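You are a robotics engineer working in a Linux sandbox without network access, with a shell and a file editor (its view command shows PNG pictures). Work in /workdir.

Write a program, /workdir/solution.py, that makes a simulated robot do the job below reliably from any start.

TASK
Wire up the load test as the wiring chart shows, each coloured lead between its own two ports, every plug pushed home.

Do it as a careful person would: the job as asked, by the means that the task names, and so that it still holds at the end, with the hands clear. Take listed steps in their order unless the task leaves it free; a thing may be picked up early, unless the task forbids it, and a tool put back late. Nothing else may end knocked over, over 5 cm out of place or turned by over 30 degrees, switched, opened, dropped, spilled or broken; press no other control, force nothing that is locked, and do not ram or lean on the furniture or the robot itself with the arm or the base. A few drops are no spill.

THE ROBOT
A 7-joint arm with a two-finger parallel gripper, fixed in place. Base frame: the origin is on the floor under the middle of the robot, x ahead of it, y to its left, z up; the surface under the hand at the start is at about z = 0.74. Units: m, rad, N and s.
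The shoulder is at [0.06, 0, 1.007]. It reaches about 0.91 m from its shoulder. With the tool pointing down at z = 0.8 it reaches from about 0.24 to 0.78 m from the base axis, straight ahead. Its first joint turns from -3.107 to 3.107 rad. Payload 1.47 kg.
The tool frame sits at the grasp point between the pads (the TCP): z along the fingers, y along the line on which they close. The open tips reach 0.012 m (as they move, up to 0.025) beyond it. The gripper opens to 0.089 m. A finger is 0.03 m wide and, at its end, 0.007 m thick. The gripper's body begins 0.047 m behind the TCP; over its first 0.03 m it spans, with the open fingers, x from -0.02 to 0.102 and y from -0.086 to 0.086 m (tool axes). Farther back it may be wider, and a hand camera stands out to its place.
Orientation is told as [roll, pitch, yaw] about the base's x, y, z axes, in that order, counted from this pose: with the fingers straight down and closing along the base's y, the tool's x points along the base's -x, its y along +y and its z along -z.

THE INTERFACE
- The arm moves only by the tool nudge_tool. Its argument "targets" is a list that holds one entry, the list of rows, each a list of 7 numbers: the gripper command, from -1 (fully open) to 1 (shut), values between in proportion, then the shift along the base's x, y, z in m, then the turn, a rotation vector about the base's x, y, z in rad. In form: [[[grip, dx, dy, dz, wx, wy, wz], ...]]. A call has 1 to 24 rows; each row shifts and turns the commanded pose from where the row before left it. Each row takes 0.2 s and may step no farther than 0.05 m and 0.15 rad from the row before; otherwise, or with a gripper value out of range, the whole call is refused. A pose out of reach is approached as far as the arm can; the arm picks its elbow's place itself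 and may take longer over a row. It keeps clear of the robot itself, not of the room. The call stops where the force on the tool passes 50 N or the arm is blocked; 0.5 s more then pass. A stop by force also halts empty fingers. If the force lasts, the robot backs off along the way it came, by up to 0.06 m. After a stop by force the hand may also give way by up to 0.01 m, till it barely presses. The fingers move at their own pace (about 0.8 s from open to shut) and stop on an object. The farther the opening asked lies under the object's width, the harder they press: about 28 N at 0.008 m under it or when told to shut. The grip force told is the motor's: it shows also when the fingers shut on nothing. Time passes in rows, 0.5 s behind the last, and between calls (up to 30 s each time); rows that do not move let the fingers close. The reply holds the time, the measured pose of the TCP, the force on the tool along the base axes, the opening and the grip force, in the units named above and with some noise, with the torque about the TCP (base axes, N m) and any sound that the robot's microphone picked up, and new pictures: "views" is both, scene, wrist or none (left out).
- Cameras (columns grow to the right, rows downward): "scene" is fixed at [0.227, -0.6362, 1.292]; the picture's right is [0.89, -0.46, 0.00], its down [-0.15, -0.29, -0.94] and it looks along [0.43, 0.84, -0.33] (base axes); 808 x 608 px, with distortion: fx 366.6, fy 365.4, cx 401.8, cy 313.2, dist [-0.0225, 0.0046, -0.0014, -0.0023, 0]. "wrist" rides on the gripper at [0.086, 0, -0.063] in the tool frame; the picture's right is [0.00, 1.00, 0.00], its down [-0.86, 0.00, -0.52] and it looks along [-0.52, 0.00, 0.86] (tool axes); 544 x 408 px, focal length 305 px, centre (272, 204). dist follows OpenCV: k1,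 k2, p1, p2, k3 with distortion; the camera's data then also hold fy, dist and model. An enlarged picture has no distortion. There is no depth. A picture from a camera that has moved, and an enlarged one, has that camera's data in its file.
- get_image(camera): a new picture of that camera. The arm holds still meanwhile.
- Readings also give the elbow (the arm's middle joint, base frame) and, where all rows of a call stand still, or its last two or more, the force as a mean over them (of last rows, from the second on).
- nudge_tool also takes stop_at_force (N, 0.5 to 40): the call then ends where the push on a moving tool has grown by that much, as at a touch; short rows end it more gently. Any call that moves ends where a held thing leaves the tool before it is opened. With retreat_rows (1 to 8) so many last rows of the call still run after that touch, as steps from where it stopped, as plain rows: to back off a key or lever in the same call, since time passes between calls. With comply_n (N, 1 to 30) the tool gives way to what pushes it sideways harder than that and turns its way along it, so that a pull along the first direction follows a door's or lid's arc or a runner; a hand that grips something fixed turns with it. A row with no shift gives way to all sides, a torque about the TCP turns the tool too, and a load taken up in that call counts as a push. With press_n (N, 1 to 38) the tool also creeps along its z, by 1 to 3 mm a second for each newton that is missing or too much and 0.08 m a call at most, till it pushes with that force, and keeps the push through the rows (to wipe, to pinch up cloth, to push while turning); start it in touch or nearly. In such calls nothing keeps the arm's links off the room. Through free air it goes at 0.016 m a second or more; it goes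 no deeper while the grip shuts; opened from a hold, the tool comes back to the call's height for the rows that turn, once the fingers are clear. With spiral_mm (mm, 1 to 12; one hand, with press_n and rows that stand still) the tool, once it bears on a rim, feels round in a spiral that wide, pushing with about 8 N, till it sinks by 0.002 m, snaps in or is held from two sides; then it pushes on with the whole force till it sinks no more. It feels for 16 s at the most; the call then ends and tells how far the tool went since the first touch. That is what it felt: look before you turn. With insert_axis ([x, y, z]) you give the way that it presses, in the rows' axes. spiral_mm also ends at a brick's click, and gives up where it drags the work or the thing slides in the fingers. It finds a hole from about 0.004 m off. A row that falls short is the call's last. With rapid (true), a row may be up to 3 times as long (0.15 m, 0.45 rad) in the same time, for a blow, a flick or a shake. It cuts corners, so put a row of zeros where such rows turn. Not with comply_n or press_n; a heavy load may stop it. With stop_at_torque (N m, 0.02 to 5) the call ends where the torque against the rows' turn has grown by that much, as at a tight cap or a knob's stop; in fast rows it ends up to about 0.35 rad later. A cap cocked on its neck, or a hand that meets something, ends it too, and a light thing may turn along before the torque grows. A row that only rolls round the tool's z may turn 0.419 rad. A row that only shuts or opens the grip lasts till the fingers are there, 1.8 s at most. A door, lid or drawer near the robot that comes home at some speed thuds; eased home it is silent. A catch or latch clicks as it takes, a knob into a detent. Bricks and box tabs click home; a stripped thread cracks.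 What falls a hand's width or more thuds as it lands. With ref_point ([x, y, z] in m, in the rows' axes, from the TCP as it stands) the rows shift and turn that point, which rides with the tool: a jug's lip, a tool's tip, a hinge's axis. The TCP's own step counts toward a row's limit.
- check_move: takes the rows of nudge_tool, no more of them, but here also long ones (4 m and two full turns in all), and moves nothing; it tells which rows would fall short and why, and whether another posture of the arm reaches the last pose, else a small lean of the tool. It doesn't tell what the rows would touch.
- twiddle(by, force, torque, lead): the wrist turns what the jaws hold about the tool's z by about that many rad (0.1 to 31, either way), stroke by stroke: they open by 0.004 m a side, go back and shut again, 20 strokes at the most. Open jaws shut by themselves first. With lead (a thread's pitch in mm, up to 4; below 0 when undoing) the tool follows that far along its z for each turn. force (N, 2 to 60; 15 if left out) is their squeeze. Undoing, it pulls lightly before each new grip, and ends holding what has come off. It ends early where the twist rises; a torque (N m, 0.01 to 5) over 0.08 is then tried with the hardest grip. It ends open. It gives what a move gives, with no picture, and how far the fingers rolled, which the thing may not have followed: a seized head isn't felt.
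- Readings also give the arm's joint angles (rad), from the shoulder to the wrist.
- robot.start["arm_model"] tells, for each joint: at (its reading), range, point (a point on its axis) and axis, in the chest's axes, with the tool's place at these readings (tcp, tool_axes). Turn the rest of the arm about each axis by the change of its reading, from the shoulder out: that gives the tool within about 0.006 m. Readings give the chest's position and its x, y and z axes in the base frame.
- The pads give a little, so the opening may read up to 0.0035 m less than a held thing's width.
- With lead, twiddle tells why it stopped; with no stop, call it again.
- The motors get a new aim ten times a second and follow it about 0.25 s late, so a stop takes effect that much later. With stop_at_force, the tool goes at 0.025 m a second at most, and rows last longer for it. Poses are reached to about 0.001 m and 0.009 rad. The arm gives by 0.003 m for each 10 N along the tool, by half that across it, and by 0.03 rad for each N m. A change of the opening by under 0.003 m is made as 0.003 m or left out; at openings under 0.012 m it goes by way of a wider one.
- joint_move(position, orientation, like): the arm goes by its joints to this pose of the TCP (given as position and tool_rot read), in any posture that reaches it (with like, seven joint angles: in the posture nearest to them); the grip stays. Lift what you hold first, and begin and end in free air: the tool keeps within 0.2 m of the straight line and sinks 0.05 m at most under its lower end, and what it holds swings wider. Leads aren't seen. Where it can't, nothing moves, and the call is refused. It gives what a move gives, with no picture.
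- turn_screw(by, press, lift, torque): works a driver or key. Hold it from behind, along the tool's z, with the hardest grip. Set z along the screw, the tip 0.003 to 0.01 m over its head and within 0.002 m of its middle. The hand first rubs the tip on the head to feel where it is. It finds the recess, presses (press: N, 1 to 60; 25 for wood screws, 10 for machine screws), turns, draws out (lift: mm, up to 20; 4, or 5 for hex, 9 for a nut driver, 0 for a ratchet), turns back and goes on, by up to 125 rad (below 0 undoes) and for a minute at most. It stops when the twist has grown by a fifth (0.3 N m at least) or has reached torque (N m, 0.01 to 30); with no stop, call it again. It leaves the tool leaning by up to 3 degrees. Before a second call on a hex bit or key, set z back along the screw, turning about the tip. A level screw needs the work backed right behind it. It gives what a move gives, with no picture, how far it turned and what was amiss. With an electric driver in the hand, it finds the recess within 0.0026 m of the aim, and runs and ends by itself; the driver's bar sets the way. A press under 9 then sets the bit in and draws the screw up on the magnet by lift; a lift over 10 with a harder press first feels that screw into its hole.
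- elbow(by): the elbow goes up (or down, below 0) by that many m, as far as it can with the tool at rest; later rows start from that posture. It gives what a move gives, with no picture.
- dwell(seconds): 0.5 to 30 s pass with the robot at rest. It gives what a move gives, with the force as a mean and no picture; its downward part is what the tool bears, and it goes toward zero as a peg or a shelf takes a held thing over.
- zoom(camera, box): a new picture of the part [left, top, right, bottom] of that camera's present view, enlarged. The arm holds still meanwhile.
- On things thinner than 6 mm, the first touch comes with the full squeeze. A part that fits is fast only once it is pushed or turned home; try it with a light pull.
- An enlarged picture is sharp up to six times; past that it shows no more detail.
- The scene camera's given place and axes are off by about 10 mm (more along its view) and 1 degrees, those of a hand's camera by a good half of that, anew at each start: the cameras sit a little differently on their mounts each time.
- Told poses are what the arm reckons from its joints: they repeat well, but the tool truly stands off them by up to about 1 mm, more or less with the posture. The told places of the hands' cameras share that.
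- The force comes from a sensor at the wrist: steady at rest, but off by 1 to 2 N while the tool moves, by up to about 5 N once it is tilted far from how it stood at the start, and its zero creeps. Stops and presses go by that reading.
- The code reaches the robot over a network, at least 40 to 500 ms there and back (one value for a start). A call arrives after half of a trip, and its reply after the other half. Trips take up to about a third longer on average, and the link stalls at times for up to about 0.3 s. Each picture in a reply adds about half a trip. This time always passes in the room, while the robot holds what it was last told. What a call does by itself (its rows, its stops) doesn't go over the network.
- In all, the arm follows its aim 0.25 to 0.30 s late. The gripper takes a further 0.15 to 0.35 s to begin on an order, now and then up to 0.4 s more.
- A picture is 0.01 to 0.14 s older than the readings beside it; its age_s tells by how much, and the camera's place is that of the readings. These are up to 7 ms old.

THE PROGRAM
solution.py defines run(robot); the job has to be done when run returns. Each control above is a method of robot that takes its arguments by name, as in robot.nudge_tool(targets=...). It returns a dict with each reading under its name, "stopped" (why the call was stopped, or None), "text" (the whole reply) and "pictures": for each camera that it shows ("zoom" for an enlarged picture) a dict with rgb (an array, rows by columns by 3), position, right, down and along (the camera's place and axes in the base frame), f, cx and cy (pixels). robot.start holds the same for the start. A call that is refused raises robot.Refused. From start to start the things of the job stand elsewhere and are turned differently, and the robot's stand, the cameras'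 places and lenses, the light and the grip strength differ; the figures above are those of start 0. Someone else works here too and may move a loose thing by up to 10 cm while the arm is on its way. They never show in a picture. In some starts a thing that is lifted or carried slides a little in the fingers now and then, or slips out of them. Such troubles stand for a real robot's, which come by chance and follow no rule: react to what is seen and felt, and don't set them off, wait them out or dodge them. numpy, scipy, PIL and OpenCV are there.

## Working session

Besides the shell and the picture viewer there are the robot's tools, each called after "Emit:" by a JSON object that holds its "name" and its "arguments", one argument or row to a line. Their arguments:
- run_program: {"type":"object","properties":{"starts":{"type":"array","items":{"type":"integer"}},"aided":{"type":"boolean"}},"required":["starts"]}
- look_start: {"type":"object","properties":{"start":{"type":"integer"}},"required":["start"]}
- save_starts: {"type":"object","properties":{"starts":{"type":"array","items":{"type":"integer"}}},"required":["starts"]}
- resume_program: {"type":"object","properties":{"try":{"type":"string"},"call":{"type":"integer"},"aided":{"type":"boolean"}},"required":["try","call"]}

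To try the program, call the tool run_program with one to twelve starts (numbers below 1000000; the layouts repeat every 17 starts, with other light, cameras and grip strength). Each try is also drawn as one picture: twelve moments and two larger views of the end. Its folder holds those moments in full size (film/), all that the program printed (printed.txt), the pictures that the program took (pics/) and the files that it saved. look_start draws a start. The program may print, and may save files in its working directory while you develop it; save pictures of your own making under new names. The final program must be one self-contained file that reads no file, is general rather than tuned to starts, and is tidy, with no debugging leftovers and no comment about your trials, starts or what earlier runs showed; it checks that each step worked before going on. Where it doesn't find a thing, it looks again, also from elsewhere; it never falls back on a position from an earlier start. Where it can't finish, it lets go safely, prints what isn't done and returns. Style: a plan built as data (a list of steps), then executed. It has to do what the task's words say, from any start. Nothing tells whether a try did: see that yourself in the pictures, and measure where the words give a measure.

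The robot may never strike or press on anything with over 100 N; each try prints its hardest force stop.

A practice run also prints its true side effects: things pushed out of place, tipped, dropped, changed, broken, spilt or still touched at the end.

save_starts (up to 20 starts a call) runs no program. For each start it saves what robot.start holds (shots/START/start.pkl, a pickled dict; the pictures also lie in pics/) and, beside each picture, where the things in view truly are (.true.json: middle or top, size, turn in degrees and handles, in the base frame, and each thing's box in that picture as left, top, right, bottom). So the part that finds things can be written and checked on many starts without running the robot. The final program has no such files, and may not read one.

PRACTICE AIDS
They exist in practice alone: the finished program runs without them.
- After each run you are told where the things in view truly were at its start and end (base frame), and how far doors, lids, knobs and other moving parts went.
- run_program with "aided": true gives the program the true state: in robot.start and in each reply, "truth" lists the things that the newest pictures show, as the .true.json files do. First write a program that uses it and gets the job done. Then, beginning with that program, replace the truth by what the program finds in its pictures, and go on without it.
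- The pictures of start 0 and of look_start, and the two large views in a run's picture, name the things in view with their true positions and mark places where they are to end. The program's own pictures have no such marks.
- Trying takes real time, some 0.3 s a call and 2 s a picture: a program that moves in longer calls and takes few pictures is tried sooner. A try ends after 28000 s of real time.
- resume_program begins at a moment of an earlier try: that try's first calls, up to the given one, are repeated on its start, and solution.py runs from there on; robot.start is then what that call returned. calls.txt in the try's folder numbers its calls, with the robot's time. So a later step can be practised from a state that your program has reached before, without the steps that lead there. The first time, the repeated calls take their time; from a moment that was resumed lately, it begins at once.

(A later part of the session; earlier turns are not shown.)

```bash
cd /workdir && cat dev/p8_plan.py dev/hooks.py dev/build.sh dev/mkx.py dev/pics.py
```

```text
CORD_LENGTH = 0.46
HOME_WITHIN = 0.0028
MOST_PRESSES = 4
MOST_ROUNDS = 80


@dataclass
class Step:
    """A plug of this colour is to be pushed home in this port; the lead's other end belongs in `twin`."""
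    port: int
    colour: str
    twin: int
    done: bool = False
    shifts: int = 0
    setbacks: int = 0
    tries_here: int = 0
    presses: int = 0

    def __str__(self):
        return f"the {self.colour} lead in the {PORTS[self.port][0]}'s {PORTS[self.port][1]} port"


def make_plan(chart):
    pairs = itertools.permutations(range(len(chart)), 2)
    return [Step(port, chart[port], twin) for port, twin in pairs if chart[port] == chart[twin]]


def cord_path(start, start_way, end, end_way):
    """Points of a smooth curve as long as a cord that leaves its two ends in these directions."""
    t = np.linspace(0, 1, 60)[:, None]
    curves = [(1 - t) ** 3 * start + 3 * (1 - t) ** 2 * t * (start + pull * start_way)
              + 3 * (1 - t) * t ** 2 * (end + pull * end_way) + t ** 3 * end for pull in np.arange(0.02, 0.36, 0.01)]
    return min(curves, key=lambda curve: abs(np.linalg.norm(np.diff(curve, axis=0), axis=1).sum() - CORD_LENGTH))


def effort(bench, plug, port, twin):
    """How awkward it is to put this plug into this port now, and for the plugs that its cord will then cover."""
    row = bench.row
    others = [other for other in bench.scene.plugs if other is not plug]
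    mate = next((other for other in others if other.colour == plug.colour), None)
    plugged, far = (Plug(plug.colour, bench.port(end), row.inward) for end in (port, twin))
    far = mate or far
    path = cord_path(plugged.rear, -plugged.axis, far.rear, -far.axis)[:30 if mate else None]
    path = np.concatenate([np.linspace(bench.port(port), path[0], 6), path])
    cost = 2 * abs(row.along(plug.middle) - PORT_ALONG[port]) + bench.swing(plug, port)
    for other in others:
        gap = np.linalg.norm(path[:, None, :2] - np.linspace(other.tip, other.rear, 7)[:, :2], axis=-1).min()
        cost += np.clip((0.04 - gap) / 0.025, 0, 1)
    crossing = mate and (row.along(mate.middle) - row.along(plug.middle)) * (twin - port) < 0
    return cost + 0.7 * bool(crossing)


def easiest(bench, steps):
    """The step to do next, its plug and whether that can be taken where it lies; None if no plug is seen."""
    options = []
    for step, plug in itertools.product(steps, bench.scene.plugs):
        if plug.colour == step.colour:
            free = bench.scene.around(plug).over_plug(plug) <= min(5 + 25 * step.shifts, 100)
            direct = free and step.tries_here < 2 and bool(bench.route(plug, step.port))
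            cost = effort(bench, plug, step.port, step.twin) + 0.3 * step.setbacks
            options.append((cost + (0.9 + 0.1 * step.shifts) * (not direct), step, plug, direct))
    return min(options, key=lambda option: option[0])[1:] if options else None


def confirm(bench, step):
    """Looks whether the step's plug is home and presses it again if not; tells if it was left untouched."""
    presses = step.presses
    while step.port in bench.seated:
        gap = bench.gap_at(step.port)
        step.done = gap is not None and gap < HOME_WITHIN and (step.port in bench.snapped or step.presses >= 2)
        if step.done or step.presses >= MOST_PRESSES:
            break
        step.presses += 1
        with suppress(Trouble):
            bench.press_home(step.port, 0.007 if gap is None else gap)
    return step.presses == presses


def draw_clear(bench, step, plug):
    """Shifts the plug; tugs at its cord instead where the plug is not seen, cannot be shifted or stays entangled."""
    if plug and step.shifts % 3:
        with suppress(Trouble):
            return bench.shift(plug, step.port)
    mates = [other.tip for other in bench.scene.plugs if other.colour == step.colour and other is not plug]
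    return bench.tug(step.colour, mates[0] if mates else bench.port(step.twin))


def advance(bench, step, plug, direct):
    """Plugs in and checks the result, or first draws the plug clear."""
    try:
        if direct:
            step.tries_here, step.presses = step.tries_here + 1, 0
            bench.plug_in(plug, step.port)
        else:
            step.tries_here, step.shifts = 0, step.shifts + 1
            draw_clear(bench, step, plug)
    except (Trouble, bench.hand.robot.Refused):
        step.setbacks += 1
    confirm(bench, step)


def review(bench, plan):
    """Looks at all plugs once more, since later work may have pulled at them; tells if none had to be touched."""
    return all([confirm(bench, step) for step in bench.from_near_end(plan)])


def execute(bench, plan):
    """Does the steps in the order that the lie of the leads favours, looking at the bench anew before each."""
    blind = 0
    for _ in range(MOST_ROUNDS):
        steps = [step for step in plan if step.port not in bench.seated]
        if not steps:
            if review(bench, plan):
                return
            continue
        bench.survey(blind)
        choice = easiest(bench, steps)
        blind = 0 if choice else blind + 1
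        if choice:
            advance(bench, *choice)
        elif blind > 12:
            break
        elif blind > 1:
            advance(bench, min(steps, key=lambda step: step.shifts), None, False)
    review(bench, plan)


def run(robot):
    hand, plan = Hand(robot), []
    try:
        hand.take_posture(hand.side, hand.pose.place)
        bench = Bench(hand, calibrate(hand, find_row(hand)))
        plan = make_plan(read_chart(hand, bench.row))
        execute(bench, plan)
        hand.take_posture(hand.side, hand.pose.place)
    except (Trouble, robot.Refused) as trouble:
        print(f"Stopped: {trouble}")
    if not plan:
        print("Not done: no lead is plugged in.")
    for step in plan:
        if not step.done:
            print(f"Not done, or not confirmed: {step}.")


EVENTS = []
_S = {}
_mm = lambda v: np.round(np.asarray(v) * 1000, 1).tolist()
_deg = lambda x: round(float(np.degrees(x)), 1)
def _rc(p):
    b = _S['bench']; return _mm([b.row.along(p), b.row.out(p), p[2] - b.level])
def _event(tag, **info):
    EVENTS.append((tag, len(LOG), info)); _pickle.dump(EVENTS, open('events.pkl', 'wb'))
def _wrap(owner, name, before=None, after=None, trouble=False):
    f = getattr(owner, name) if owner else globals()[name]
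    def g(*a, **k):
        if before: before(*a)
        try:
            r = f(*a, **k)
        except Trouble as e:
            if trouble: print('TROUBLE (x)', e)
            raise
        if after: after(r, *a)
        return r
    setattr(owner, name, g) if owner else globals().__setitem__(name, g)
def _init(r, b, hand, row):
    _S['bench'] = b
    print('>> row', row.origin.tolist(), row.yaw, 'mount', _mm(hand.mount)); _event('row', origin=row.origin, yaw=row.yaw, mount=hand.mount)
_wrap(Bench, '__init__', after=_init)
def _scene(r, b, v):
    sc = b.scene
    print('>> scene', len(sc.plugs), '+', len(b.seated), [(p.colour[:3], *np.round(_rc(p.middle)[:2]).astype(int).tolist(), round(float(p.misfit), 2), round(sc.around(p).over_plug(p))) for p in sc.plugs])
    _event('scene', seated=dict(b.seated), plugs=[(p.colour, p.front, p.axis) for p in sc.plugs])
_wrap(Bench, 'survey', after=_scene)
_wrap(None, 'easiest', after=lambda r, *a: r or print('NOTHING SEEN'))
_wrap(None, 'advance', before=lambda b, s, p, d: print('STEP', (s.colour, s.port), 'plug_in' if d else 'shift', 0))
for _n in ('plug_in', 'shift'): _wrap(Bench, _n, trouble=True)
_wrap(Bench, 'press_home', before=lambda b, p, g: print('STEP', (b.seated[p], p), 'press', g), trouble=True)
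_wrap(Bench, 'measure', after=lambda f, b, p, port: print('>> measure', _rc(f.middle), 'yaw %.0f misfit %.2f moved %.1f' % (_deg(wrap(f.yaw - b.row.yaw)), f.misfit, np.linalg.norm(f.middle - p.middle) * 1e3)))
_wrap(Bench, 'lower', after=lambda t, *a: (_S.update(touch=t), print('>> touch', _mm(t))))
_wrap(Bench, 'pick', after=lambda h, b, *a: print('>> grasped dz', _mm(_S['touch']), 'tip', _mm(h.tip), 'tilt', _deg(h.tilt), 'open', b.hand.opening))
_wrap(None, 'held_edges', after=lambda r, *a: _S.update(edges=len(r)))
_wrap(Bench, 'inspect', after=lambda s, b, h, *a: (print('>> inspect', _S['edges'], _mm(s.tip - h.tip), _deg(s.tilt - h.tilt)), _event('inspect', tip=h.tip, tilt=h.tilt, place=b.hand.pose.place, axes=b.hand.pose.axes)))
_wrap(None, 'find_ring', after=lambda r, *a: _S.update(match=r[1]))
def _port(seen, b, h, port, lean):
    _S['port'] = seen; e = seen - b.port(port); print('>> port r %.1f u %.1f match %.2f' % (e @ b.row.right * 1e3, e[2] * 1e3, _S['match'])); _event('port')
_wrap(Bench, 'sight_port', after=_port)
_wrap(Bench, 'at_port', before=lambda b, port, *a: _S.update(port=b.port(port)))
def _nudged(r, hand, *shifts):
    if 'hold' not in _S: return
    if len(shifts) == 2 and _S['zero'] is None: _S['zero'] = hand.force
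    elif len(shifts) == 2: return
    row = _S['bench'].row; e = hand.pose.point(_S['hold'].tip) - _S['port']; f = hand.force - _S['zero']
    print('>> push d %.1f r %.1f u %.1f  F %.1f r %.1f u %.1f' % (e @ row.inward * 1e3, e @ row.right * 1e3, e[2] * 1e3, -f @ row.inward, f @ row.right, f[2]), hand.heard)
_wrap(Hand, 'nudge', after=_nudged)
_wrap(Bench, 'push', before=lambda b, h, p, e: _S.update(hold=h, zero=None), after=lambda r, b, h, p, e: (_S.pop('hold'), print('>> pushed', p in b.snapped, _mm(r))))
_wrap(Bench, 'handle', after=lambda r, b, p, c: _S.update(handle=(_mm(r[1].from_plug), r[1].opening, round(c.under_fingers(r[1].place, r[1].yaw, r[1].opening)))))
_wrap(Bench, 'free_place', after=lambda l, b, p, *a: print('>> shift', _rc(p.middle)[:2], _deg(wrap(p.yaw - b.row.yaw)), '->', _rc(l.middle)[:2], _deg(wrap(l.yaw - b.row.yaw)), _S.pop('handle', 'putdown')))
_wrap(Bench, 'gap_at', after=lambda r, b, p: (_S.setdefault('gaps', {}).update({p: r}), print('>> gap', p, None if r is None else _mm(r))))
_wrap(None, 'review', after=lambda r, b, plan: print('SEATED', len(b.seated), 'gaps', [g if g is None else _mm(g) for _, g in sorted(_S.get('gaps', {}).items())]))
_wrap(Bench, 'straddle', before=lambda b, p, g: _S.update(grasp=g), after=lambda *a: _S.pop('grasp'))
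_wrap(Bench, 'lower', before=lambda b, p, *a: 'grasp' in _S and 1e-4 < (d := np.linalg.norm(p.place - _S['grasp'].place)) < .04 and print('>> landed', _mm(d)))
_wrap(Bench, 'tug', trouble=True, before=lambda b, c, a: print('>> shift TUG'))
_wrap(Bench, 'handle', after=lambda r, b, *a: r[1].pull is not None and print('>> shift', _rc(r[1].place)[:2], '->', _rc(r[1].place + r[1].pull)[:2], _mm(r[1].from_plug)))
cd /workdir/dev; for f in p[0-9]_*.py; do cat $f; echo; echo; done | cat -s > ../solution.py; [ "$1" = final ] || cat harness.py hooks.py >> ../solution.py; python -m py_compile ../solution.py && wc -l ../solution.py
# usage: mkx.py run call [extra seated ports]  -> solution.py that continues from that moment
import sys,pickle,os
run,call=sys.argv[1],int(sys.argv[2])
E=pickle.load(open(f'/workdir/runs/{run}/events.pkl','rb')); e=E[0][2]
seated=[x for x in E if x[0]=='scene' and x[1]<=call+1][-1][2]['seated']
open('/workdir/dev/x2.py','w').write(f'''
def run(robot):
    hand = Hand(robot)
    hand.mount = np.array({e['mount'].tolist()})
    bench = Bench(hand, Row(np.array({e['origin'].tolist()}), {e['yaw']}))
    plan = make_plan(('red', 'yellow', 'red', 'black', 'green', 'yellow', 'black', 'green', 'orange', 'blue', 'orange', 'blue'))
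    bench.seated = {seated}
    bench.snapped = set(bench.seated)
    {sys.argv[3] if len(sys.argv)>3 else 'execute(bench, plan)'}
    print(plan)
''')
os.system('cd /workdir/dev; (for f in p[0-9]_*.py x2.py harness.py hooks.py; do cat $f; echo; echo; done) > ../solution.py; cat x2.py')
exec(open('/workdir/dev/lib.py').read())
# usage: pics.py cols scale run:call+k,k ... (k-th pictures from that call on)
ims=[];labs=[]
for a in sys.argv[3:]:
    run,rest=a.split(':'); L=log(run)
    c,ks=rest.split('+')
    I=[i for i,(n,k,r) in enumerate(L) if r.get('pictures') and i>=int(c)]
    for k in ks.split(','):
        i=I[int(k)]; ims.append(flip(list(L[i][2]['pictures'].values())[0]['rgb'])); labs.append(f'{run[9:]}:{i}')
sheet(ims,'/workdir/v/a.png',int(sys.argv[1]),float(sys.argv[2]),labs)
```

```bash
cd /workdir && cat dev/p5_see.py dev/p6_scene.py; cat dev/harness.py dev/lib.py
```

```text
LEAD_HUES = {"red": 3, "orange": 27, "yellow": 49, "green": 133, "blue": 221}
COLOURS = [*LEAD_HUES, "black"]


class Patch:
    """A view's colours at a grid of points: how far something covers the plain ground there, and in which colour."""

    def __init__(self, view, points, cell, valid=True):
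        self.eye, self.points, self.cell = view.place, points, cell
        self.valid = valid & (view.sample(points, view.free) > 0.99)
        rgb = view.sample(points, blur(view.rgb, 0.6))
        glare = np.clip((rgb[..., :1] - 242) / 10, 0, 1)
        rgb /= np.median(rgb[self.valid], axis=0) + 1 if self.valid.any() else 255
        rgb[~self.valid] = 1.0
        low = rgb.min(axis=-1)
        size = int(0.026 / cell) | 1
        ground = blur(cv2.morphologyEx(blur(low, 0.001 / cell), cv2.MORPH_CLOSE, np.ones((size, size))), 0.003 / cell)
        self.cover = np.clip((0.8 - low / np.maximum(ground + 0.01, rgb.max(axis=-1))) / 0.45, 0, 1) * self.valid
        smooth = blur(rgb, 0.0007 / cell)
        hue = cv2.cvtColor(smooth, cv2.COLOR_RGB2HSV)[..., :1] - 8 * glare  # Overexposed orange looks yellower.
        nearest = np.abs((hue - list(LEAD_HUES.values()) + 180) % 360 - 180).argmin(axis=-1)
        least = np.minimum(0.15 * (ground - smooth.min(axis=-1)), 0.2 * smooth.max(axis=-1))
        grey = np.ptp(smooth, axis=-1) < 0.05 + least
        self.colour = np.where(grey, COLOURS.index("black"), nearest)

    def cells(self, points):
        """The columns and lines of a level patch at which its eye sees these points."""
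        origin = self.points[0, 0]
        steps = np.stack([self.points[0, 1] - origin, self.points[1, 0] - origin], axis=1) / self.cell ** 2
        rays = points - self.eye
        return (self.eye + rays * (origin[2] - self.eye[2]) / rays[..., 2:] - origin) @ steps

    def share(self, colour):
        return self.cover * (self.colour == COLOURS.index(colour))


CHART_BEHIND = 0.22


def chart_lines(view, row):
    """The colours of the lines that leave the chart's ports, from left to right, or None."""
    cell = 0.001
    patch = Patch(view, grid(row.point(0.0, -CHART_BEHIND), row.right, UP,
                             np.arange(0.08, 0.61, cell), np.arange(0.19, 0.28, cell)), cell)
    shares = np.stack([ndimage.uniform_filter(patch.share(colour), (7, 3)) for colour in COLOURS], axis=-1)
    readings = []
    for line in shares:
        runs, count = ndimage.label(line.sum(axis=-1) > 0.3)
        colours = tuple(COLOURS[line[runs == run + 1].sum(axis=0).argmax()] for run in range(count))
        if count == len(PORTS) and all(colours.count(colour) == 2 for colour in COLOURS):
            readings.append(colours)
    best = max(readings, key=readings.count, default=None)
    return best if readings.count(best) >= 4 else None


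def read_chart(hand, row):
    """The colour of the lead that the chart shows at each port."""
    hand.aim_jaws(FULL_OPENING)
    for along, distance, tilt in ((0.34, 0.44, 65), (0.36, 0.40, 60), (0.30, 0.48, 58), (0.38, 0.42, 70)):
        axes = tool_axes(row.yaw, np.radians(tilt))
        hand.travel(looking_at(row.point(along, -CHART_BEHIND, 0.25), distance, axes))
        if colours := chart_lines(hand.look(), row):
            return colours
    raise Trouble("the wiring chart could not be read")


PIN_LENGTH = 0.018
BODY_LENGTH = 0.031
BODY_RADIUS = 0.0062
CONE_LENGTH = 0.010
CORD_RADIUS = 0.002
LYING_BELOW_PORTS = 0.041
MISFIT_LIMIT = 0.35


@dataclass(eq=False)
class Plug:
    """A plug: the middle of its body's front and the direction of its pin."""
    colour: str
    front: np.ndarray
    axis: np.ndarray
    misfit: float = 0.0

    @property
    def middle(self):
        return self.front - self.axis * BODY_LENGTH / 2

    @property
    def tip(self):
        return self.front + self.axis * PIN_LENGTH

    @property
    def rear(self):
        return self.front - self.axis * (BODY_LENGTH + CONE_LENGTH)

    @property
    def yaw(self):
        return np.arctan2(self.axis[1], self.axis[0])

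    def sight(self, eye, points):
        """For each ray: where along the axis it passes nearest, how near, and the cotangent of their angle."""
        rays = points - eye
        rays /= np.linalg.norm(rays, axis=-1, keepdims=True)
        cosine, offset = rays @ self.axis, eye - self.front
        square = np.maximum(1 - cosine ** 2, 0.01)
        along = (offset @ self.axis - cosine * (rays @ offset)) / square
        gap = np.abs(np.cross(rays, self.axis) @ offset) / np.sqrt(square)
        return along, gap, np.abs(cosine) / np.sqrt(square)

    def outline(self, eye, points, soft):
        """How far the body and the cord's end cover these points for the eye, from 0 to 1."""
        along, gap, slant = self.sight(eye, points)
        bulge = slant * np.sqrt(np.maximum(BODY_RADIUS ** 2 - gap ** 2, 0))
        body = np.minimum(BODY_RADIUS - gap, BODY_LENGTH / 2 + bulge - np.abs(along + BODY_LENGTH / 2))
        radius = np.interp(-along - BODY_LENGTH, [0, CONE_LENGTH, CONE_LENGTH + 0.002], [0.0048, 0.0028, CORD_RADIUS])
        tail = np.minimum(radius - gap, -along - BODY_LENGTH / 2)
        return 0.5 + 0.5 * np.tanh(np.maximum(body, tail) / soft)


def fit_plug(guess, patches, level):
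    """The plug near the guess that looks like the patches; from two of them its height over `level` is fitted too."""
    def plug_at(x):
        rise = x[3:] if len(patches) > 1 else np.zeros(2)
        axis = unit(heading(x[2] / 0.02) + UP * (rise[0] - rise[1]) / BODY_LENGTH)
        return Plug(guess.colour, np.array([x[0], x[1], level + rise.mean()]) + axis * BODY_LENGTH / 2, axis)

    def evidence(plug, patch):
        near = patch.valid & (np.linalg.norm(patch.points - plug.middle, axis=-1) < 0.05)
        points, own, cover = patch.points[near], patch.share(plug.colour)[near], patch.cover[near]
        along, gap, _ = plug.sight(patch.eye, points)
        keep = (gap < 0.011) & (along > -0.052) & (along < 0.028)
        other = (patch.colour[near] != COLOURS.index("black")) & (cover - own > 0.15)
        pin = (gap < 0.0035) & (along > -0.001) & (along < PIN_LENGTH + 0.004) & (plug.colour == "black")
        keep &= ~other & ~pin
        return patch, points[keep], own[keep]

    def errors(x, seen, soft):
        plug = plug_at(x)
        misses = [(plug.outline(patch.eye, points, soft * patch.cell) - own) * patch.cell * 1000
                  for patch, points, own in seen]
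        return np.concatenate([*misses, x[3:] / 0.002])

    x = np.array([*guess.middle[:2], guess.yaw * 0.02, 0.0, 0.0])
    for soft in (2.5, 1.0):
        seen = [evidence(plug_at(x), patch) for patch in patches]
        x = least_squares(errors, x, args=(seen, soft), x_scale=0.001, ftol=1e-3, max_nfev=25).x
    plug = plug_at(x)
    seen = [evidence(plug, patch) for patch in patches]
    area = sum((plug.outline(patch.eye, points, patch.cell) * patch.cell ** 2).sum() for patch, points, _ in seen)
    plug.misfit = (errors(x, seen, 1.0)[:-2] ** 2).sum() / (area * 1e6 + 1e-9) if area > 0.00025 * len(seen) else 1.0
    return plug


def plugs_in(patch, colour, level):
    """The plugs of this colour that lie in the patch, the best match first."""
    share = patch.share(colour)
    thickness = blur(cv2.distanceTransform((share > 0.4).astype(np.uint8), cv2.DIST_L2, 5), 0.002 / patch.cell)
    strip = np.stack(np.meshgrid(np.arange(-0.014, 0.015, 0.002), [-0.004, 0, 0.004]), axis=-1).reshape(-1, 2)
    plugs = []
    for _ in range(6):
        (column, line), radius = peak(thickness)
        if radius * patch.cell < 0.003:
            break
        cv2.circle(thickness, (round(column), round(line)), int(0.014 / patch.cell), 0.0, -1)
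        middle = patch.points[round(line), round(column)]
        fills = {}
        for yaw in np.radians(np.arange(0, 180, 10)):
            cells = patch.cells(middle + strip @ [heading(yaw), heading(yaw + np.pi / 2)])
            fills[yaw] = ndimage.map_coordinates(share, cells.T[::-1], order=1).mean()
        axis = heading(max(fills, key=fills.get))
        plugs += [fit_plug(Plug(colour, middle + way * axis * BODY_LENGTH / 2, way * axis), [patch], level)
                  for way in (1, -1)]
    return [group[0] for group in grouped(plugs, 0.012)]


def grouped(plugs, distance):
    """The well matching plugs in groups that lie at the same place, the best of each group first."""
    groups = []
    for plug in sorted(plugs, key=lambda plug: plug.misfit):
        near = [group for group in groups if np.linalg.norm(group[0].middle - plug.middle) < distance]
        if plug.misfit < MISFIT_LIMIT:
            near[0].append(plug) if near else groups.append([plug])
    return groups


def bench_patch(view, row, middle, reach, cell):
    """The bench in front of the panels within `reach` of a point, at the height of a lying plug."""
    steps = np.arange(-reach, reach, cell)
    outs = row.out(middle) + steps
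    origin = row.point(row.along(middle), 0.0, -LYING_BELOW_PORTS)
    return Patch(view, grid(origin, row.right, -row.inward, steps, outs[(outs > 0.0) & (outs < 0.38)]), cell)


def mouth_from_above(view, row, port):
    """A filled port's place, from the upper part of its white ring."""
    angles = np.radians(np.arange(-25, 206, 10))[:, None]
    arc = RING_RADII[1] * (np.cos(angles) * row.right + np.sin(angles) * UP)
    shifts = itertools.product(np.arange(-0.003, 0.003, 0.00025), np.arange(-0.006, 0.006, 0.00025))
    places = np.array([row.point(PORT_ALONG[port] + along, out) for along, out in shifts])
    on, inside, outside = (view.sample(places[:, None] + scale * arc).min(axis=-1) for scale in (1.0, 0.85, 1.2))
    return places[np.clip(on - np.maximum(inside, outside), -20, 20).sum(axis=1).argmax()]


def standing_out(view, row, port, colour):
    """How far a port's plug stands out from home, seen from above; None if it is not seen there."""
    cell = 0.0005
    mouth = mouth_from_above(view, row, port)
    across, outs = np.meshgrid(np.arange(-0.04, 0.04, cell), np.arange(0.02, 0.09, cell))
    patch = Patch(view, grid(mouth, row.right, -row.inward, across[0], outs[:, 0]), cell)
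    zone = (np.abs(across) < 0.009) & (outs > 0.024) & (outs < 0.06)
    if patch.valid[zone].mean() < 0.9:
        return None
    own = (patch.cover > 0.2) & ((patch.colour == COLOURS.index("black")) == (colour == "black"))
    points, own = patch.points[zone], own[zone]

    def misfit(shift):
        plug = Plug(colour, mouth + np.array(shift) @ [-row.inward, row.right], row.inward)
        outline = plug.outline(patch.eye, points, cell)
        return ((outline - own) ** 2).sum() / outline.sum()

    best = min(itertools.product(np.arange(-0.003, PIN_LENGTH, cell), np.arange(-6, 7) * cell), key=misfit)
    return best[0] if misfit(best) < 0.6 else None
RAISED = 0.007


def local_to(points, place, yaw):
    """The points' places ahead of and beside a place."""
    return ((points - place) @ np.stack([heading(yaw), heading(yaw + np.pi / 2)], axis=1)).T


class Scene:
    """The loose plugs, and as points all that may be in the fingers' way, from several views of the bench."""

    def __init__(self, patches, row, seated):
        self.row = row
        self.level = row.origin[2] - LYING_BELOW_PORTS
        self.plugs, sightings = [], []
        for colour in COLOURS:
            seen = [(patch, plug) for patch in patches for plug in plugs_in(patch, colour, self.level)]
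            groups = grouped([plug for _, plug in seen if row.out(plug.middle) > 0.015], 0.015)
            groups.sort(key=lambda group: sum(plug.misfit - MISFIT_LIMIT for plug in group))
            groups = groups[:2 - list(seated.values()).count(colour)]
            self.plugs += [group[0] for group in groups]
            sightings += [(patch, plug) for patch, plug in seen if any(plug in group for group in groups)]
        parts = self.cords(patches, sightings)
        for plug in self.plugs:
            body = grid(plug.front, -plug.axis, heading(plug.yaw + np.pi / 2),
                        np.arange(0, 0.037, 0.002), np.arange(-0.005, 0.006, 0.002)).reshape(-1, 3)
            parts.append((plug.colour, np.concatenate([body, np.linspace(plug.front, plug.tip, 18)])))
        for port, colour in seated.items():
            body = grid(row.point(PORT_ALONG[port]), -row.inward, row.right,
                        np.arange(0, 0.046, 0.001), np.arange(-0.005, 0.006, 0.002))
            stub = np.linspace(row.point(PORT_ALONG[port], 0.046), row.point(PORT_ALONG[port], 0.06), 14)
            parts.append((colour, np.concatenate([body.reshape(-1, 3), stub])))
        self.points = np.concatenate([points for _, points in parts])
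        self.colours = np.repeat([colour for colour, _ in parts], [len(points) for _, points in parts])
        self.raised = self.points[:, 2] > self.level + RAISED

    def cords(self, patches, sightings):
        """For each colour, the points in space that show this colour in all views that see them."""
        flat = grid(self.row.point(0.0, 0.0, -LYING_BELOW_PORTS), self.row.right, -self.row.inward,
                    np.arange(-0.2, 0.9, 0.002), np.arange(0.014, 0.36, 0.002))
        heights = np.arange(-0.008, 0.05, 0.004)
        common = np.full((len(heights), *flat.shape[:2]), 255, np.uint8)
        views = np.zeros(common.shape, np.uint8)
        for patch in patches:
            marks = np.zeros(patch.valid.shape, np.uint8)
            plugs = [plug for source, plug in sightings if source is patch]
            for bit, colour in enumerate(COLOURS):
                shown = patch.share(colour) > (0.62 if colour == "black" else 0.45)
                for plug in (plug for plug in plugs if colour in (plug.colour, "black")):
                    near = shown & (np.linalg.norm(patch.points - plug.middle, axis=-1) < 0.045)
                    along, gap, _ = plug.sight(patch.eye, patch.points[near])
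                    shown[near] = (gap > np.where(along < 0.006, 0.009, 0.004)) | (np.abs(along + 0.008) > 0.03)
                marks |= cv2.dilate(shown.astype(np.uint8), np.ones((3, 3))) << bit
            marks[~patch.valid | (self.row.out(patch.points) < 0.012)] = 255
            for layer, height in enumerate(heights):
                cells = patch.cells(flat + UP * height).astype(np.float32)
                seen = cv2.remap(marks, cells, None, cv2.INTER_NEAREST, borderValue=255)
                common[layer] &= seen
                views[layer] += seen != 255
        parts = []
        for bit, colour in enumerate(COLOURS):
            filled = (common >> bit & 1) * (views >= 2)
            count = filled.sum(axis=0)
            height = np.tensordot(heights, filled, 1)[count > 1] / count[count > 1]
            parts.append((colour, flat[count > 1] + height[:, None] * UP))
        return parts

    def cord_behind(self, plug):
        """Places and headings (towards the plug) along the first stretch of its cord, where that lies low."""
        own = self.points[(self.colours == plug.colour) & ~self.raised]
        place, yaw, trail, lost = plug.rear, plug.yaw, [], 0
        while len(trail) < 14 and lost < 3:
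            place = place - 0.008 * heading(yaw)
            ahead, beside = local_to(own, place, yaw)
            near = (np.abs(ahead) < 0.005) & (np.abs(beside) < 0.007)
            lost = 0 if near.any() else lost + 1
            if near.any():
                place = place + beside[near].mean() * heading(yaw + np.pi / 2)
                yaw -= 0.6 * np.arctan2(beside[near].mean(), 0.008)
                trail.append((place, yaw))
        return trail

    def cord_from(self, colour, anchor):
        """Where this colour's cord lies low: place, heading away from the anchor, length from it, length beyond."""
        own = self.colours == colour
        points, raised = self.points[own][::2], self.raised[own][::2]
        if len(points) < 20:
            return []
        gaps = np.linalg.norm(points[:, None, :2] - points[:, :2], axis=-1)
        hops = (gaps + (gaps > 0.02)) * (gaps < 0.07)  # A hop over a hidden stretch costs a whole metre more.
        costs = dijkstra(hops, indices=np.linalg.norm(points - anchor, axis=1).argmin())
        joined, places = np.isfinite(costs), []
        lengths = np.where(joined, costs, 0.0) % 1
        for index in np.flatnonzero(joined & ~raised)[::4]:
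            near = gaps[index] < 0.015
            way = (lengths[near] - lengths[near].mean()) @ points[near]
            if near.sum() > 10:
                places.append((points[gaps[index] < 0.007].mean(axis=0), np.arctan2(way[1], way[0]),
                               lengths[index], lengths.max() - lengths[index]))
        return places

    def besides(self, colour):
        return Clutter(self.points[self.colours != colour], self.raised[self.colours != colour])

    def around(self, plug):
        """What lies near a plug, without the plug itself and its cord's first stretch."""
        own = np.array([*np.linspace(plug.tip, plug.rear, 12), *(place for place, _ in self.cord_behind(plug))])
        near = np.linalg.norm(self.points - plug.middle, axis=1) < 0.3
        points, raised = self.points[near], self.raised[near]
        mine = (self.colours[near] == plug.colour) & ~raised
        mine &= np.linalg.norm(points[:, None, :2] - own[:, :2], axis=-1).min(axis=1) < 0.007
        return Clutter(points[~mine], raised[~mine])


@dataclass
class Clutter:
    """Points of things that may be in the way, and which of them stand off the bench."""
    points: np.ndarray
    raised: np.ndarray

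    def under_fingers(self, place, yaw, opening):
        """How much would be under or between fingers that came down here; raised cords between them count less."""
        ahead, beside = np.abs(local_to(self.points, place, yaw))
        weight = np.where(self.raised & (beside < opening / 2 - 0.001), 0.1, 1.0)
        return weight[(ahead < 0.017) & (beside < opening / 2 + 0.008)].sum()

    def over_plug(self, plug, margin=0.0):
        """How much stands in the way of taking a plug and lifting it."""
        ahead, beside = local_to(self.points, plug.front - GRIP_BEHIND_FRONT * plug.axis, plug.yaw)
        fingers = (np.abs(ahead) < 0.017 + margin) & (np.abs(beside) < PICK_OPENING / 2 + 0.008 + margin)
        above = self.raised & (np.abs(ahead - 0.002) < 0.042 + margin) & (np.abs(beside) < 0.009 + margin)
        return np.maximum(fingers, above * np.where(np.abs(ahead - 0.004) < 0.021 + margin, 1.0, 0.2)).sum()


FINGERTIP = np.array([0.0, 0.0, 0.025])
GRIP_BEHIND_FRONT = 0.021
PICK_OPENING = 0.020


@dataclass
class Hold:
    """A plug in the jaws: its pin's tip in the tool frame and the tool's tilt at which the pin is level."""
    tip: np.ndarray
    tilt: float

    @property
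    def axis(self):
        return np.array([-np.cos(self.tilt), 0.0, np.sin(self.tilt)])

    def pose(self, tip, yaw, lean=0.0, dip=0.0):
        axes = tool_axes(yaw, self.tilt - dip, lean)
        return Pose(tip - axes @ self.tip, axes)

    def slid(self, ahead, deeper, tilt):
        """The hold after a shift and a turn about the middle of the pads."""
        pivot = self.tip - (PIN_LENGTH + GRIP_BEHIND_FRONT) * self.axis
        return Hold(pivot + [-ahead, 0.0, deeper] + turn([0.0, tilt, 0.0]) @ (self.tip - pivot), self.tilt + tilt)


def hold_of(plug, pose):
    tip, axis = (plug.tip - pose.place) @ pose.axes, plug.axis @ pose.axes
    return Hold(tip * [1, 0, 1], np.arctan2(axis[2], -axis[0]))


def held_edges(view, pose, hold):
    """Where the eye sees the held plug's shoulders and its pin's end against the bench, in the tool frame."""
    cell = 0.0002
    along, across = np.arange(-0.034, 0.03, cell), np.arange(-24, 25) * cell
    strip = view.sample(grid(pose.point(hold.tip * [1, 0, 1]), pose.axes[:, 1], pose.axes @ hold.axis, across, along))
    sides = np.log(strip.min(axis=-1)[:, np.abs(np.abs(across) - 0.0035) < 0.0007].mean(axis=1) + 15)
    rise = ndimage.gaussian_filter1d(sides, 5, order=1) * (along < 0.012)
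    shoulder = int(rise.argmax())
    if rise[shoulder] < 0.02:
        return []
    slope = np.abs(ndimage.gaussian_filter(np.log(strip.mean(axis=-1) + 15), (3, 1), order=(0, 1)))
    walls = slope[shoulder + 20:shoulder + 38].mean(axis=0)
    middle = 10 + int(np.argmax(np.minimum(walls[:-20], walls[20:]) * np.hanning(len(walls) - 20) ** 0.3))
    fall = ndimage.gaussian_filter1d(slope[:, middle - 10:middle + 11].mean(axis=1), 4, order=1)
    end = shoulder + 28 + int(fall[shoulder + 28:shoulder + 110].argmin())
    marks = [shoulder, end] if fall[end] < -0.001 else [shoulder]
    return [hold.tip * [1, 0, 1] + [0.0, across[middle], 0.0] + along[mark] * hold.axis for mark in marks]


def refined(hold, eye, edges):
    """The likeliest hold near this one that shows these edges."""
    rays = [unit((edge - eye) * [1, 0, 1]) for edge in edges]

    def errors(x):
        tried = hold.slid(*x)
        shoulder = tried.tip - PIN_LENGTH * tried.axis + 0.005 * np.cross([0.0, -1.0, 0.0], tried.axis)
        misses = [np.cross(ray, spot - eye)[1] - size
                  for ray, spot, size in zip(rays, (shoulder, tried.tip), (0.0, 0.0008))]
        return np.concatenate([np.array(misses) / 0.0002, x / [0.003, 0.0012, 0.06]])

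    found = hold.slid(*least_squares(errors, np.zeros(3), x_scale=[0.001, 0.001, 0.02]).x)
    return Hold(found.tip * [1, 0, 1] + edges[-1] * [0, 1, 0], found.tilt)


import pickle as _pickle, builtins as _b, traceback as _tb, time as _time
LOG = []
_out = open('out.txt', 'w')
def print(*a, **k):
    _b.print(*a, file=_out, **k); _out.flush()
class Recorder:
    def __init__(s, robot):
        s._r = robot; s.start = robot.start; s.Refused = robot.Refused; s.n = 0
        LOG.append(('start', {}, robot.start))
    def __getattr__(s, name):
        def call(**k):
            r = getattr(s._r, name)(**k); s.n += 1
            LOG.append((name, k, r))
            if 'position' in r and name != 'get_image':
                o = {a: b for a, b in k.items() if a != 'targets'}
                d = np.round(np.sum(k['targets'][0], 0)[1:4] * 1000, 1) if 'targets' in k else ''
                print(f'   [{len(LOG)-1}] t={r["clock"]} {name[:5]} {d} {o or ""} -> {r["position"]} {r["tool_rot"]} F{r["contact_force"]} o{r["opening"]} g{r["finger_force"]} q7={r["joint angles"][6]} ez={r["elbow"][2]} {r["stopped"] or ""}', *[l for l in r['text'].split('\n') if l.split(':')[0] not in ('clock','position','tool_rot','contact_force','torque','opening','finger_force','joint angles','elbow','chest position','chest axes') and not l.startswith('joints allow') and l != r['stopped']])
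            else:
                print(f'   [{len(LOG)-1}] {name}', k.get('box', ''), r['text'][:200] if name == 'check_move' else '')
            return r
        return call
_run = run
def run(robot):
    t = _time.time()
    try:
        _run(Recorder(robot))
    except Exception:
        print(_tb.format_exc()); _b.print('CRASH', _tb.format_exc()[-300:])
    finally:
        print('real', _time.time() - t)
        _pickle.dump(LOG, open('log.pkl', 'wb'))
import pickle,sys,os
sys.path.insert(0,'/workdir')
from sheet import sheet
PARTS=[p for p in sorted(os.listdir('/workdir/dev')) if p[0]=='p' and p[1].isdigit() and p.endswith('.py')]
for _p in PARTS: exec(compile(open('/workdir/dev/'+_p).read(),_p,'exec'))
def bgr(a): return np.clip(a,0,255).astype(np.uint8)[...,::-1].copy()
def flip(a): return bgr(a)[::-1,::-1].copy()
def log(run): return pickle.load(open(f'/workdir/runs/{run}/log.pkl','rb'))
```

```bash
cd /workdir && ls runs | tail -20; grep -n '^\[5[3-5][0-9]\]' runs/025_start55/out.txt | cut -c1-330; ls runs/025_start55 runs/025_start55/film
```

```text
016_start48
016_start49
016_start50
017_start45
018_start49
019_start49
020_start49
021_start49
025_start52
025_start53
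025_start55
025_start57
025_start58
025_start59
025_start60
025_start61
025_start62
025_start63
025_start64
025_start66
runs/025_start55:
calls.txt
events.pkl
film
film.png
log.pkl
out.txt
pics
printed.txt
solution.py

runs/025_start55/film:
00_0s.png
01_47s.png
02_104s.png
03_152s.png
04_256s.png
05_395s.png
06_617s.png
07_806s.png
08_1000s.png
09_1179s.png
10_1457s.png
11_1737s.png
```

```bash
cd /workdir && awk '/\[533\]/{f=1} f{print} /\[560\]/{exit}' runs/025_start55/out.txt | cut -c1-380
```

```text
   [533] t=1000.2 joint  {'position': [0.15438754871316682, 0.34740608896206693, 1.007], 'orientation': [0.0, -0.15, 0.8555078797661606], 'like': [1.3055078797661606, -0.3, 0.0, 2.2, 0.0, 1.0, -2.7]} -> [0.1547, 0.3468, 1.0062] [-0.002, -0.148, 0.857] F[0.1, 0.4, -0.8] o0.0888 g0.0 q7=-2.642 ez=1.2892 
   [534] t=1003.7 nudge [  65.9  244.4 -185. ]  -> [0.2196, 0.5919, 0.8232] [0.0, -0.059, 0.902] F[-0.2, 0.5, -0.8] o0.0196 g0.0 q7=-2.691 ez=1.22 
   [535] check_move  every row is in reach
   [536] t=1007.0 nudge [  1.   -0.7 -51. ] {'stop_at_force': 9.0} -> [0.2206, 0.5911, 0.7716] [-0.002, -0.051, 0.902] F[-0.3, 0.6, -0.8] o0.0196 g0.0 q7=-2.684 ez=1.2001 
   [537] t=1009.4 nudge [ 0.   0.1 -8.4] {'stop_at_force': 6.0} -> [0.2206, 0.5914, 0.7662] [0.0, -0.049, 0.902] F[-0.1, 0.3, 0.1] o0.0196 g0.1 q7=-2.681 ez=1.1971 stopped in row 6: the force on the tool changed by as much as was asked; the commanded pose now lies on the row's line, as far along as the tool got
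   [538] t=1011.3 nudge [0.  0.  0.5]  -> [0.2206, 0.5916, 0.7662] [0.0, -0.051, 0.904] F[-0.6, 0.0, 0.9] o0.0196 g0.1 q7=-2.681 ez=1.1971 
>> touch -0.0
   [539] t=1013.2 nudge [0. 0. 0.]  -> [0.2206, 0.5917, 0.7661] [0.0, -0.047, 0.897] F[-0.3, 0.6, 1.7] o0.0124 g28.1 q7=-2.677 ez=1.1969  mean force: [-0.32, 0.37, 1.7]
   [540] t=1017.9 nudge [-70.5  28.5  12.1] {'stop_at_force': 7.0} -> [0.1505, 0.6198, 0.7774] [0.001, -0.051, 0.791] F[1.3, 0.1, -0.8] o0.0124 g28.6 q7=-2.438 ez=1.192 
   [541] t=1020.3 nudge [ 0.   0.  -3.2] {'stop_at_force': 7.0} -> [0.1511, 0.6195, 0.7741] [0.001, -0.051, 0.791] F[0.9, 0.5, -0.6] o0.0124 g28.0 q7=-2.435 ez=1.1899 
   [542] t=1022.4 nudge [-0.6  0.3 -8.9] {'stop_at_force': 4.0} -> [0.1503, 0.62, 0.766] [0.001, -0.051, 0.791] F[2.2, -0.2, 1.4] o0.0124 g27.4 q7=-2.449 ez=1.1871 
   [543] t=1023.5 nudge [0.  0.  0.5]  -> [0.1501, 0.6189, 0.766] [0.001, -0.051, 0.791] F[2.3, 0.5, -0.1] o0.0124 g28.0 q7=-2.449 ez=1.1879 
>> touch -2.2
   [544] t=1024.9 nudge [0. 0. 0.]  -> [0.1511, 0.6199, 0.7663] [0.002, -0.052, 0.787] F[2.4, 0.2, 0.5] o0.0199 g0.0 q7=-2.447 ez=1.1867  mean force: [2.45, 0.36, 0.22]
   [545] t=1027.0 nudge [ 0.  0. 30.] {'stop_at_force': 7.0} -> [0.1494, 0.6194, 0.7953] [0.002, -0.051, 0.791] F[0.6, 0.2, -0.7] o0.0199 g0.0 q7=-2.447 ez=1.199 
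   [546] t=1030.6 nudge [ 0.   0.  64.7] {'stop_at_force': 7.0} -> [0.1518, 0.6189, 0.8596] [-0.002, -0.054, 0.789] F[3.3, 0.9, -3.2] o0.0196 g0.0 q7=-2.445 ez=1.2201 
   [547] t=1033.5 nudge [0. 0. 0.]  -> [0.1657, 0.6149, 0.853] [-0.025, -0.058, 0.777] F[14.1, -2.4, -8.2] o0.0864 g0.0 q7=-2.442 ez=1.218  mean force: [8.16, -1.08, -5.17]
   [548] t=1035.2 nudge [-72.2  25.6 142. ]  -> [0.1744, 0.6088, 0.8683] [-0.147, 0.082, 0.714] F[12.0, -0.8, -0.1] o0.0856 g0.0 q7=-2.4 ez=1.185 stopped in row 5: the force on the tool passed its limit at 61 N (the readings are from after the stop); the commanded pose is now the measured one stops so far: 1, the hardest at 61 N
   [549] t=1037.2 nudge [  0.    0.  101.7]  -> [0.1832, 0.5935, 0.88] [-0.274, 0.161, 0.663] F[5.6, 2.0, -10.0] o0.0864 g0.1 q7=-2.374 ez=1.159 stopped in row 3: the arm was blocked; the commanded pose is now the measured one stops so far: 2, the hardest at 61 N
   [550] t=1038.8 joint  {'position': [0.07879138736999647, 0.35950922625255494, 1.007], 'orientation': [0.0, -0.15, 1.068574295644936], 'like': [1.518574295644936, -0.3, 0.0, 2.2, 0.0, 1.0, -2.7]} -> [0.1799, 0.5664, 0.8774] [-0.323, 0.122, 0.667] F[5.9, 7.4, -11.3] o0.0876 g0.1 q7=-2.349 ez=1.192 the force on the tool passed its limit at 62 N (the readings are from after the 
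   [551] t=1040.8 nudge [-86.4  74.1 117.6]  -> [0.1734, 0.5998, 0.8839] [-0.269, 0.164, 0.653] F[13.4, -0.3, -3.4] o0.0859 g0.0 q7=-2.354 ez=1.1501 stopped in row 6: the force on the tool passed its limit at 60 N (the readings are from after the stop); the commanded pose is now the measured one stops so far: 4, the hardest at 62 N
   [552] t=1042.2 dwell  {'seconds': 0.5} -> [0.1632, 0.5967, 0.8715] [-0.27, 0.192, 0.67] F[9.3, 0.4, -6.8] o0.08 g0.1 q7=-2.363 ez=1.1499  mean force: [9.22, 0.31, -6.58] stops so far: 4, the hardest at 62 N
   [553] get_image  
   [554] t=1045.3 nudge [-19.1 -84.6 123.5]  -> [0.183, 0.5513, 0.8768] [-0.267, 0.203, 0.609] F[7.0, 9.4, -9.5] o0.0883 g0.0 q7=-2.339 ez=1.1991 stopped in row 5: the force on the tool passed its limit at 72 N (the readings are from after the stop); the commanded pose is now the measured one stops so far: 5, the hardest at 72 N
   [555] t=1046.9 nudge [ 0.   0.  93.2]  -> [0.2007, 0.5487, 0.9048] [-0.356, 0.18, 0.524] F[1.0, -0.2, -7.2] o0.0888 g0.0 q7=-2.271 ez=1.1878 stopped in row 3: the force on the tool passed its limit at 56 N (the readings are from after the stop); the commanded pose is now the measured one stops so far: 6, the hardest at 72 N
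   [556] t=1049.3 joint  {'position': [0.1183703462312345, 0.35523640393524675, 1.007], 'orientation': [0.0, -0.15, 0.9579375130660857], 'like': [1.4079375130660856, -0.3, 0.0, 2.2, 0.0, 1.0, -2.7]} -> [0.118, 0.3547, 1.0073] [-0.002, -0.152, 0.954] F[-0.1, 0.2, -0.8] o0.0888 g0.1 q7=-2.527 ez=1.288  stops so far: 6, the hardest at 72 N
   [557] t=1051.9 nudge [ 26.1 157.4 -12.3]  -> [0.1438, 0.5122, 0.9949] [0.007, 0.108, 0.79] F[-0.2, 1.1, -0.8] o0.0888 g0.1 q7=-2.608 ez=1.2811  stops so far: 6, the hardest at 72 N
   [558] t=1053.2 dwell  {'seconds': 0.5} -> [0.1441, 0.5122, 0.995] [0.007, 0.108, 0.79] F[-0.4, 0.8, -1.0] o0.0888 g0.0 q7=-2.608 ez=1.2811  mean force: [-0.32, 0.73, -0.83] stops so far: 6, the hardest at 72 N
   [559] get_image  
   [560] t=1055.6 nudge [169.8 -56.6   0. ]  -> [0.314, 0.4556, 0.9948] [-0.002, 0.106, 0.789] F[-0.2, 1.1, -0.7] o0.0888 g0.0 q7=-2.955 ez=1.2779  stops so far: 6, the hardest at 72 N
```

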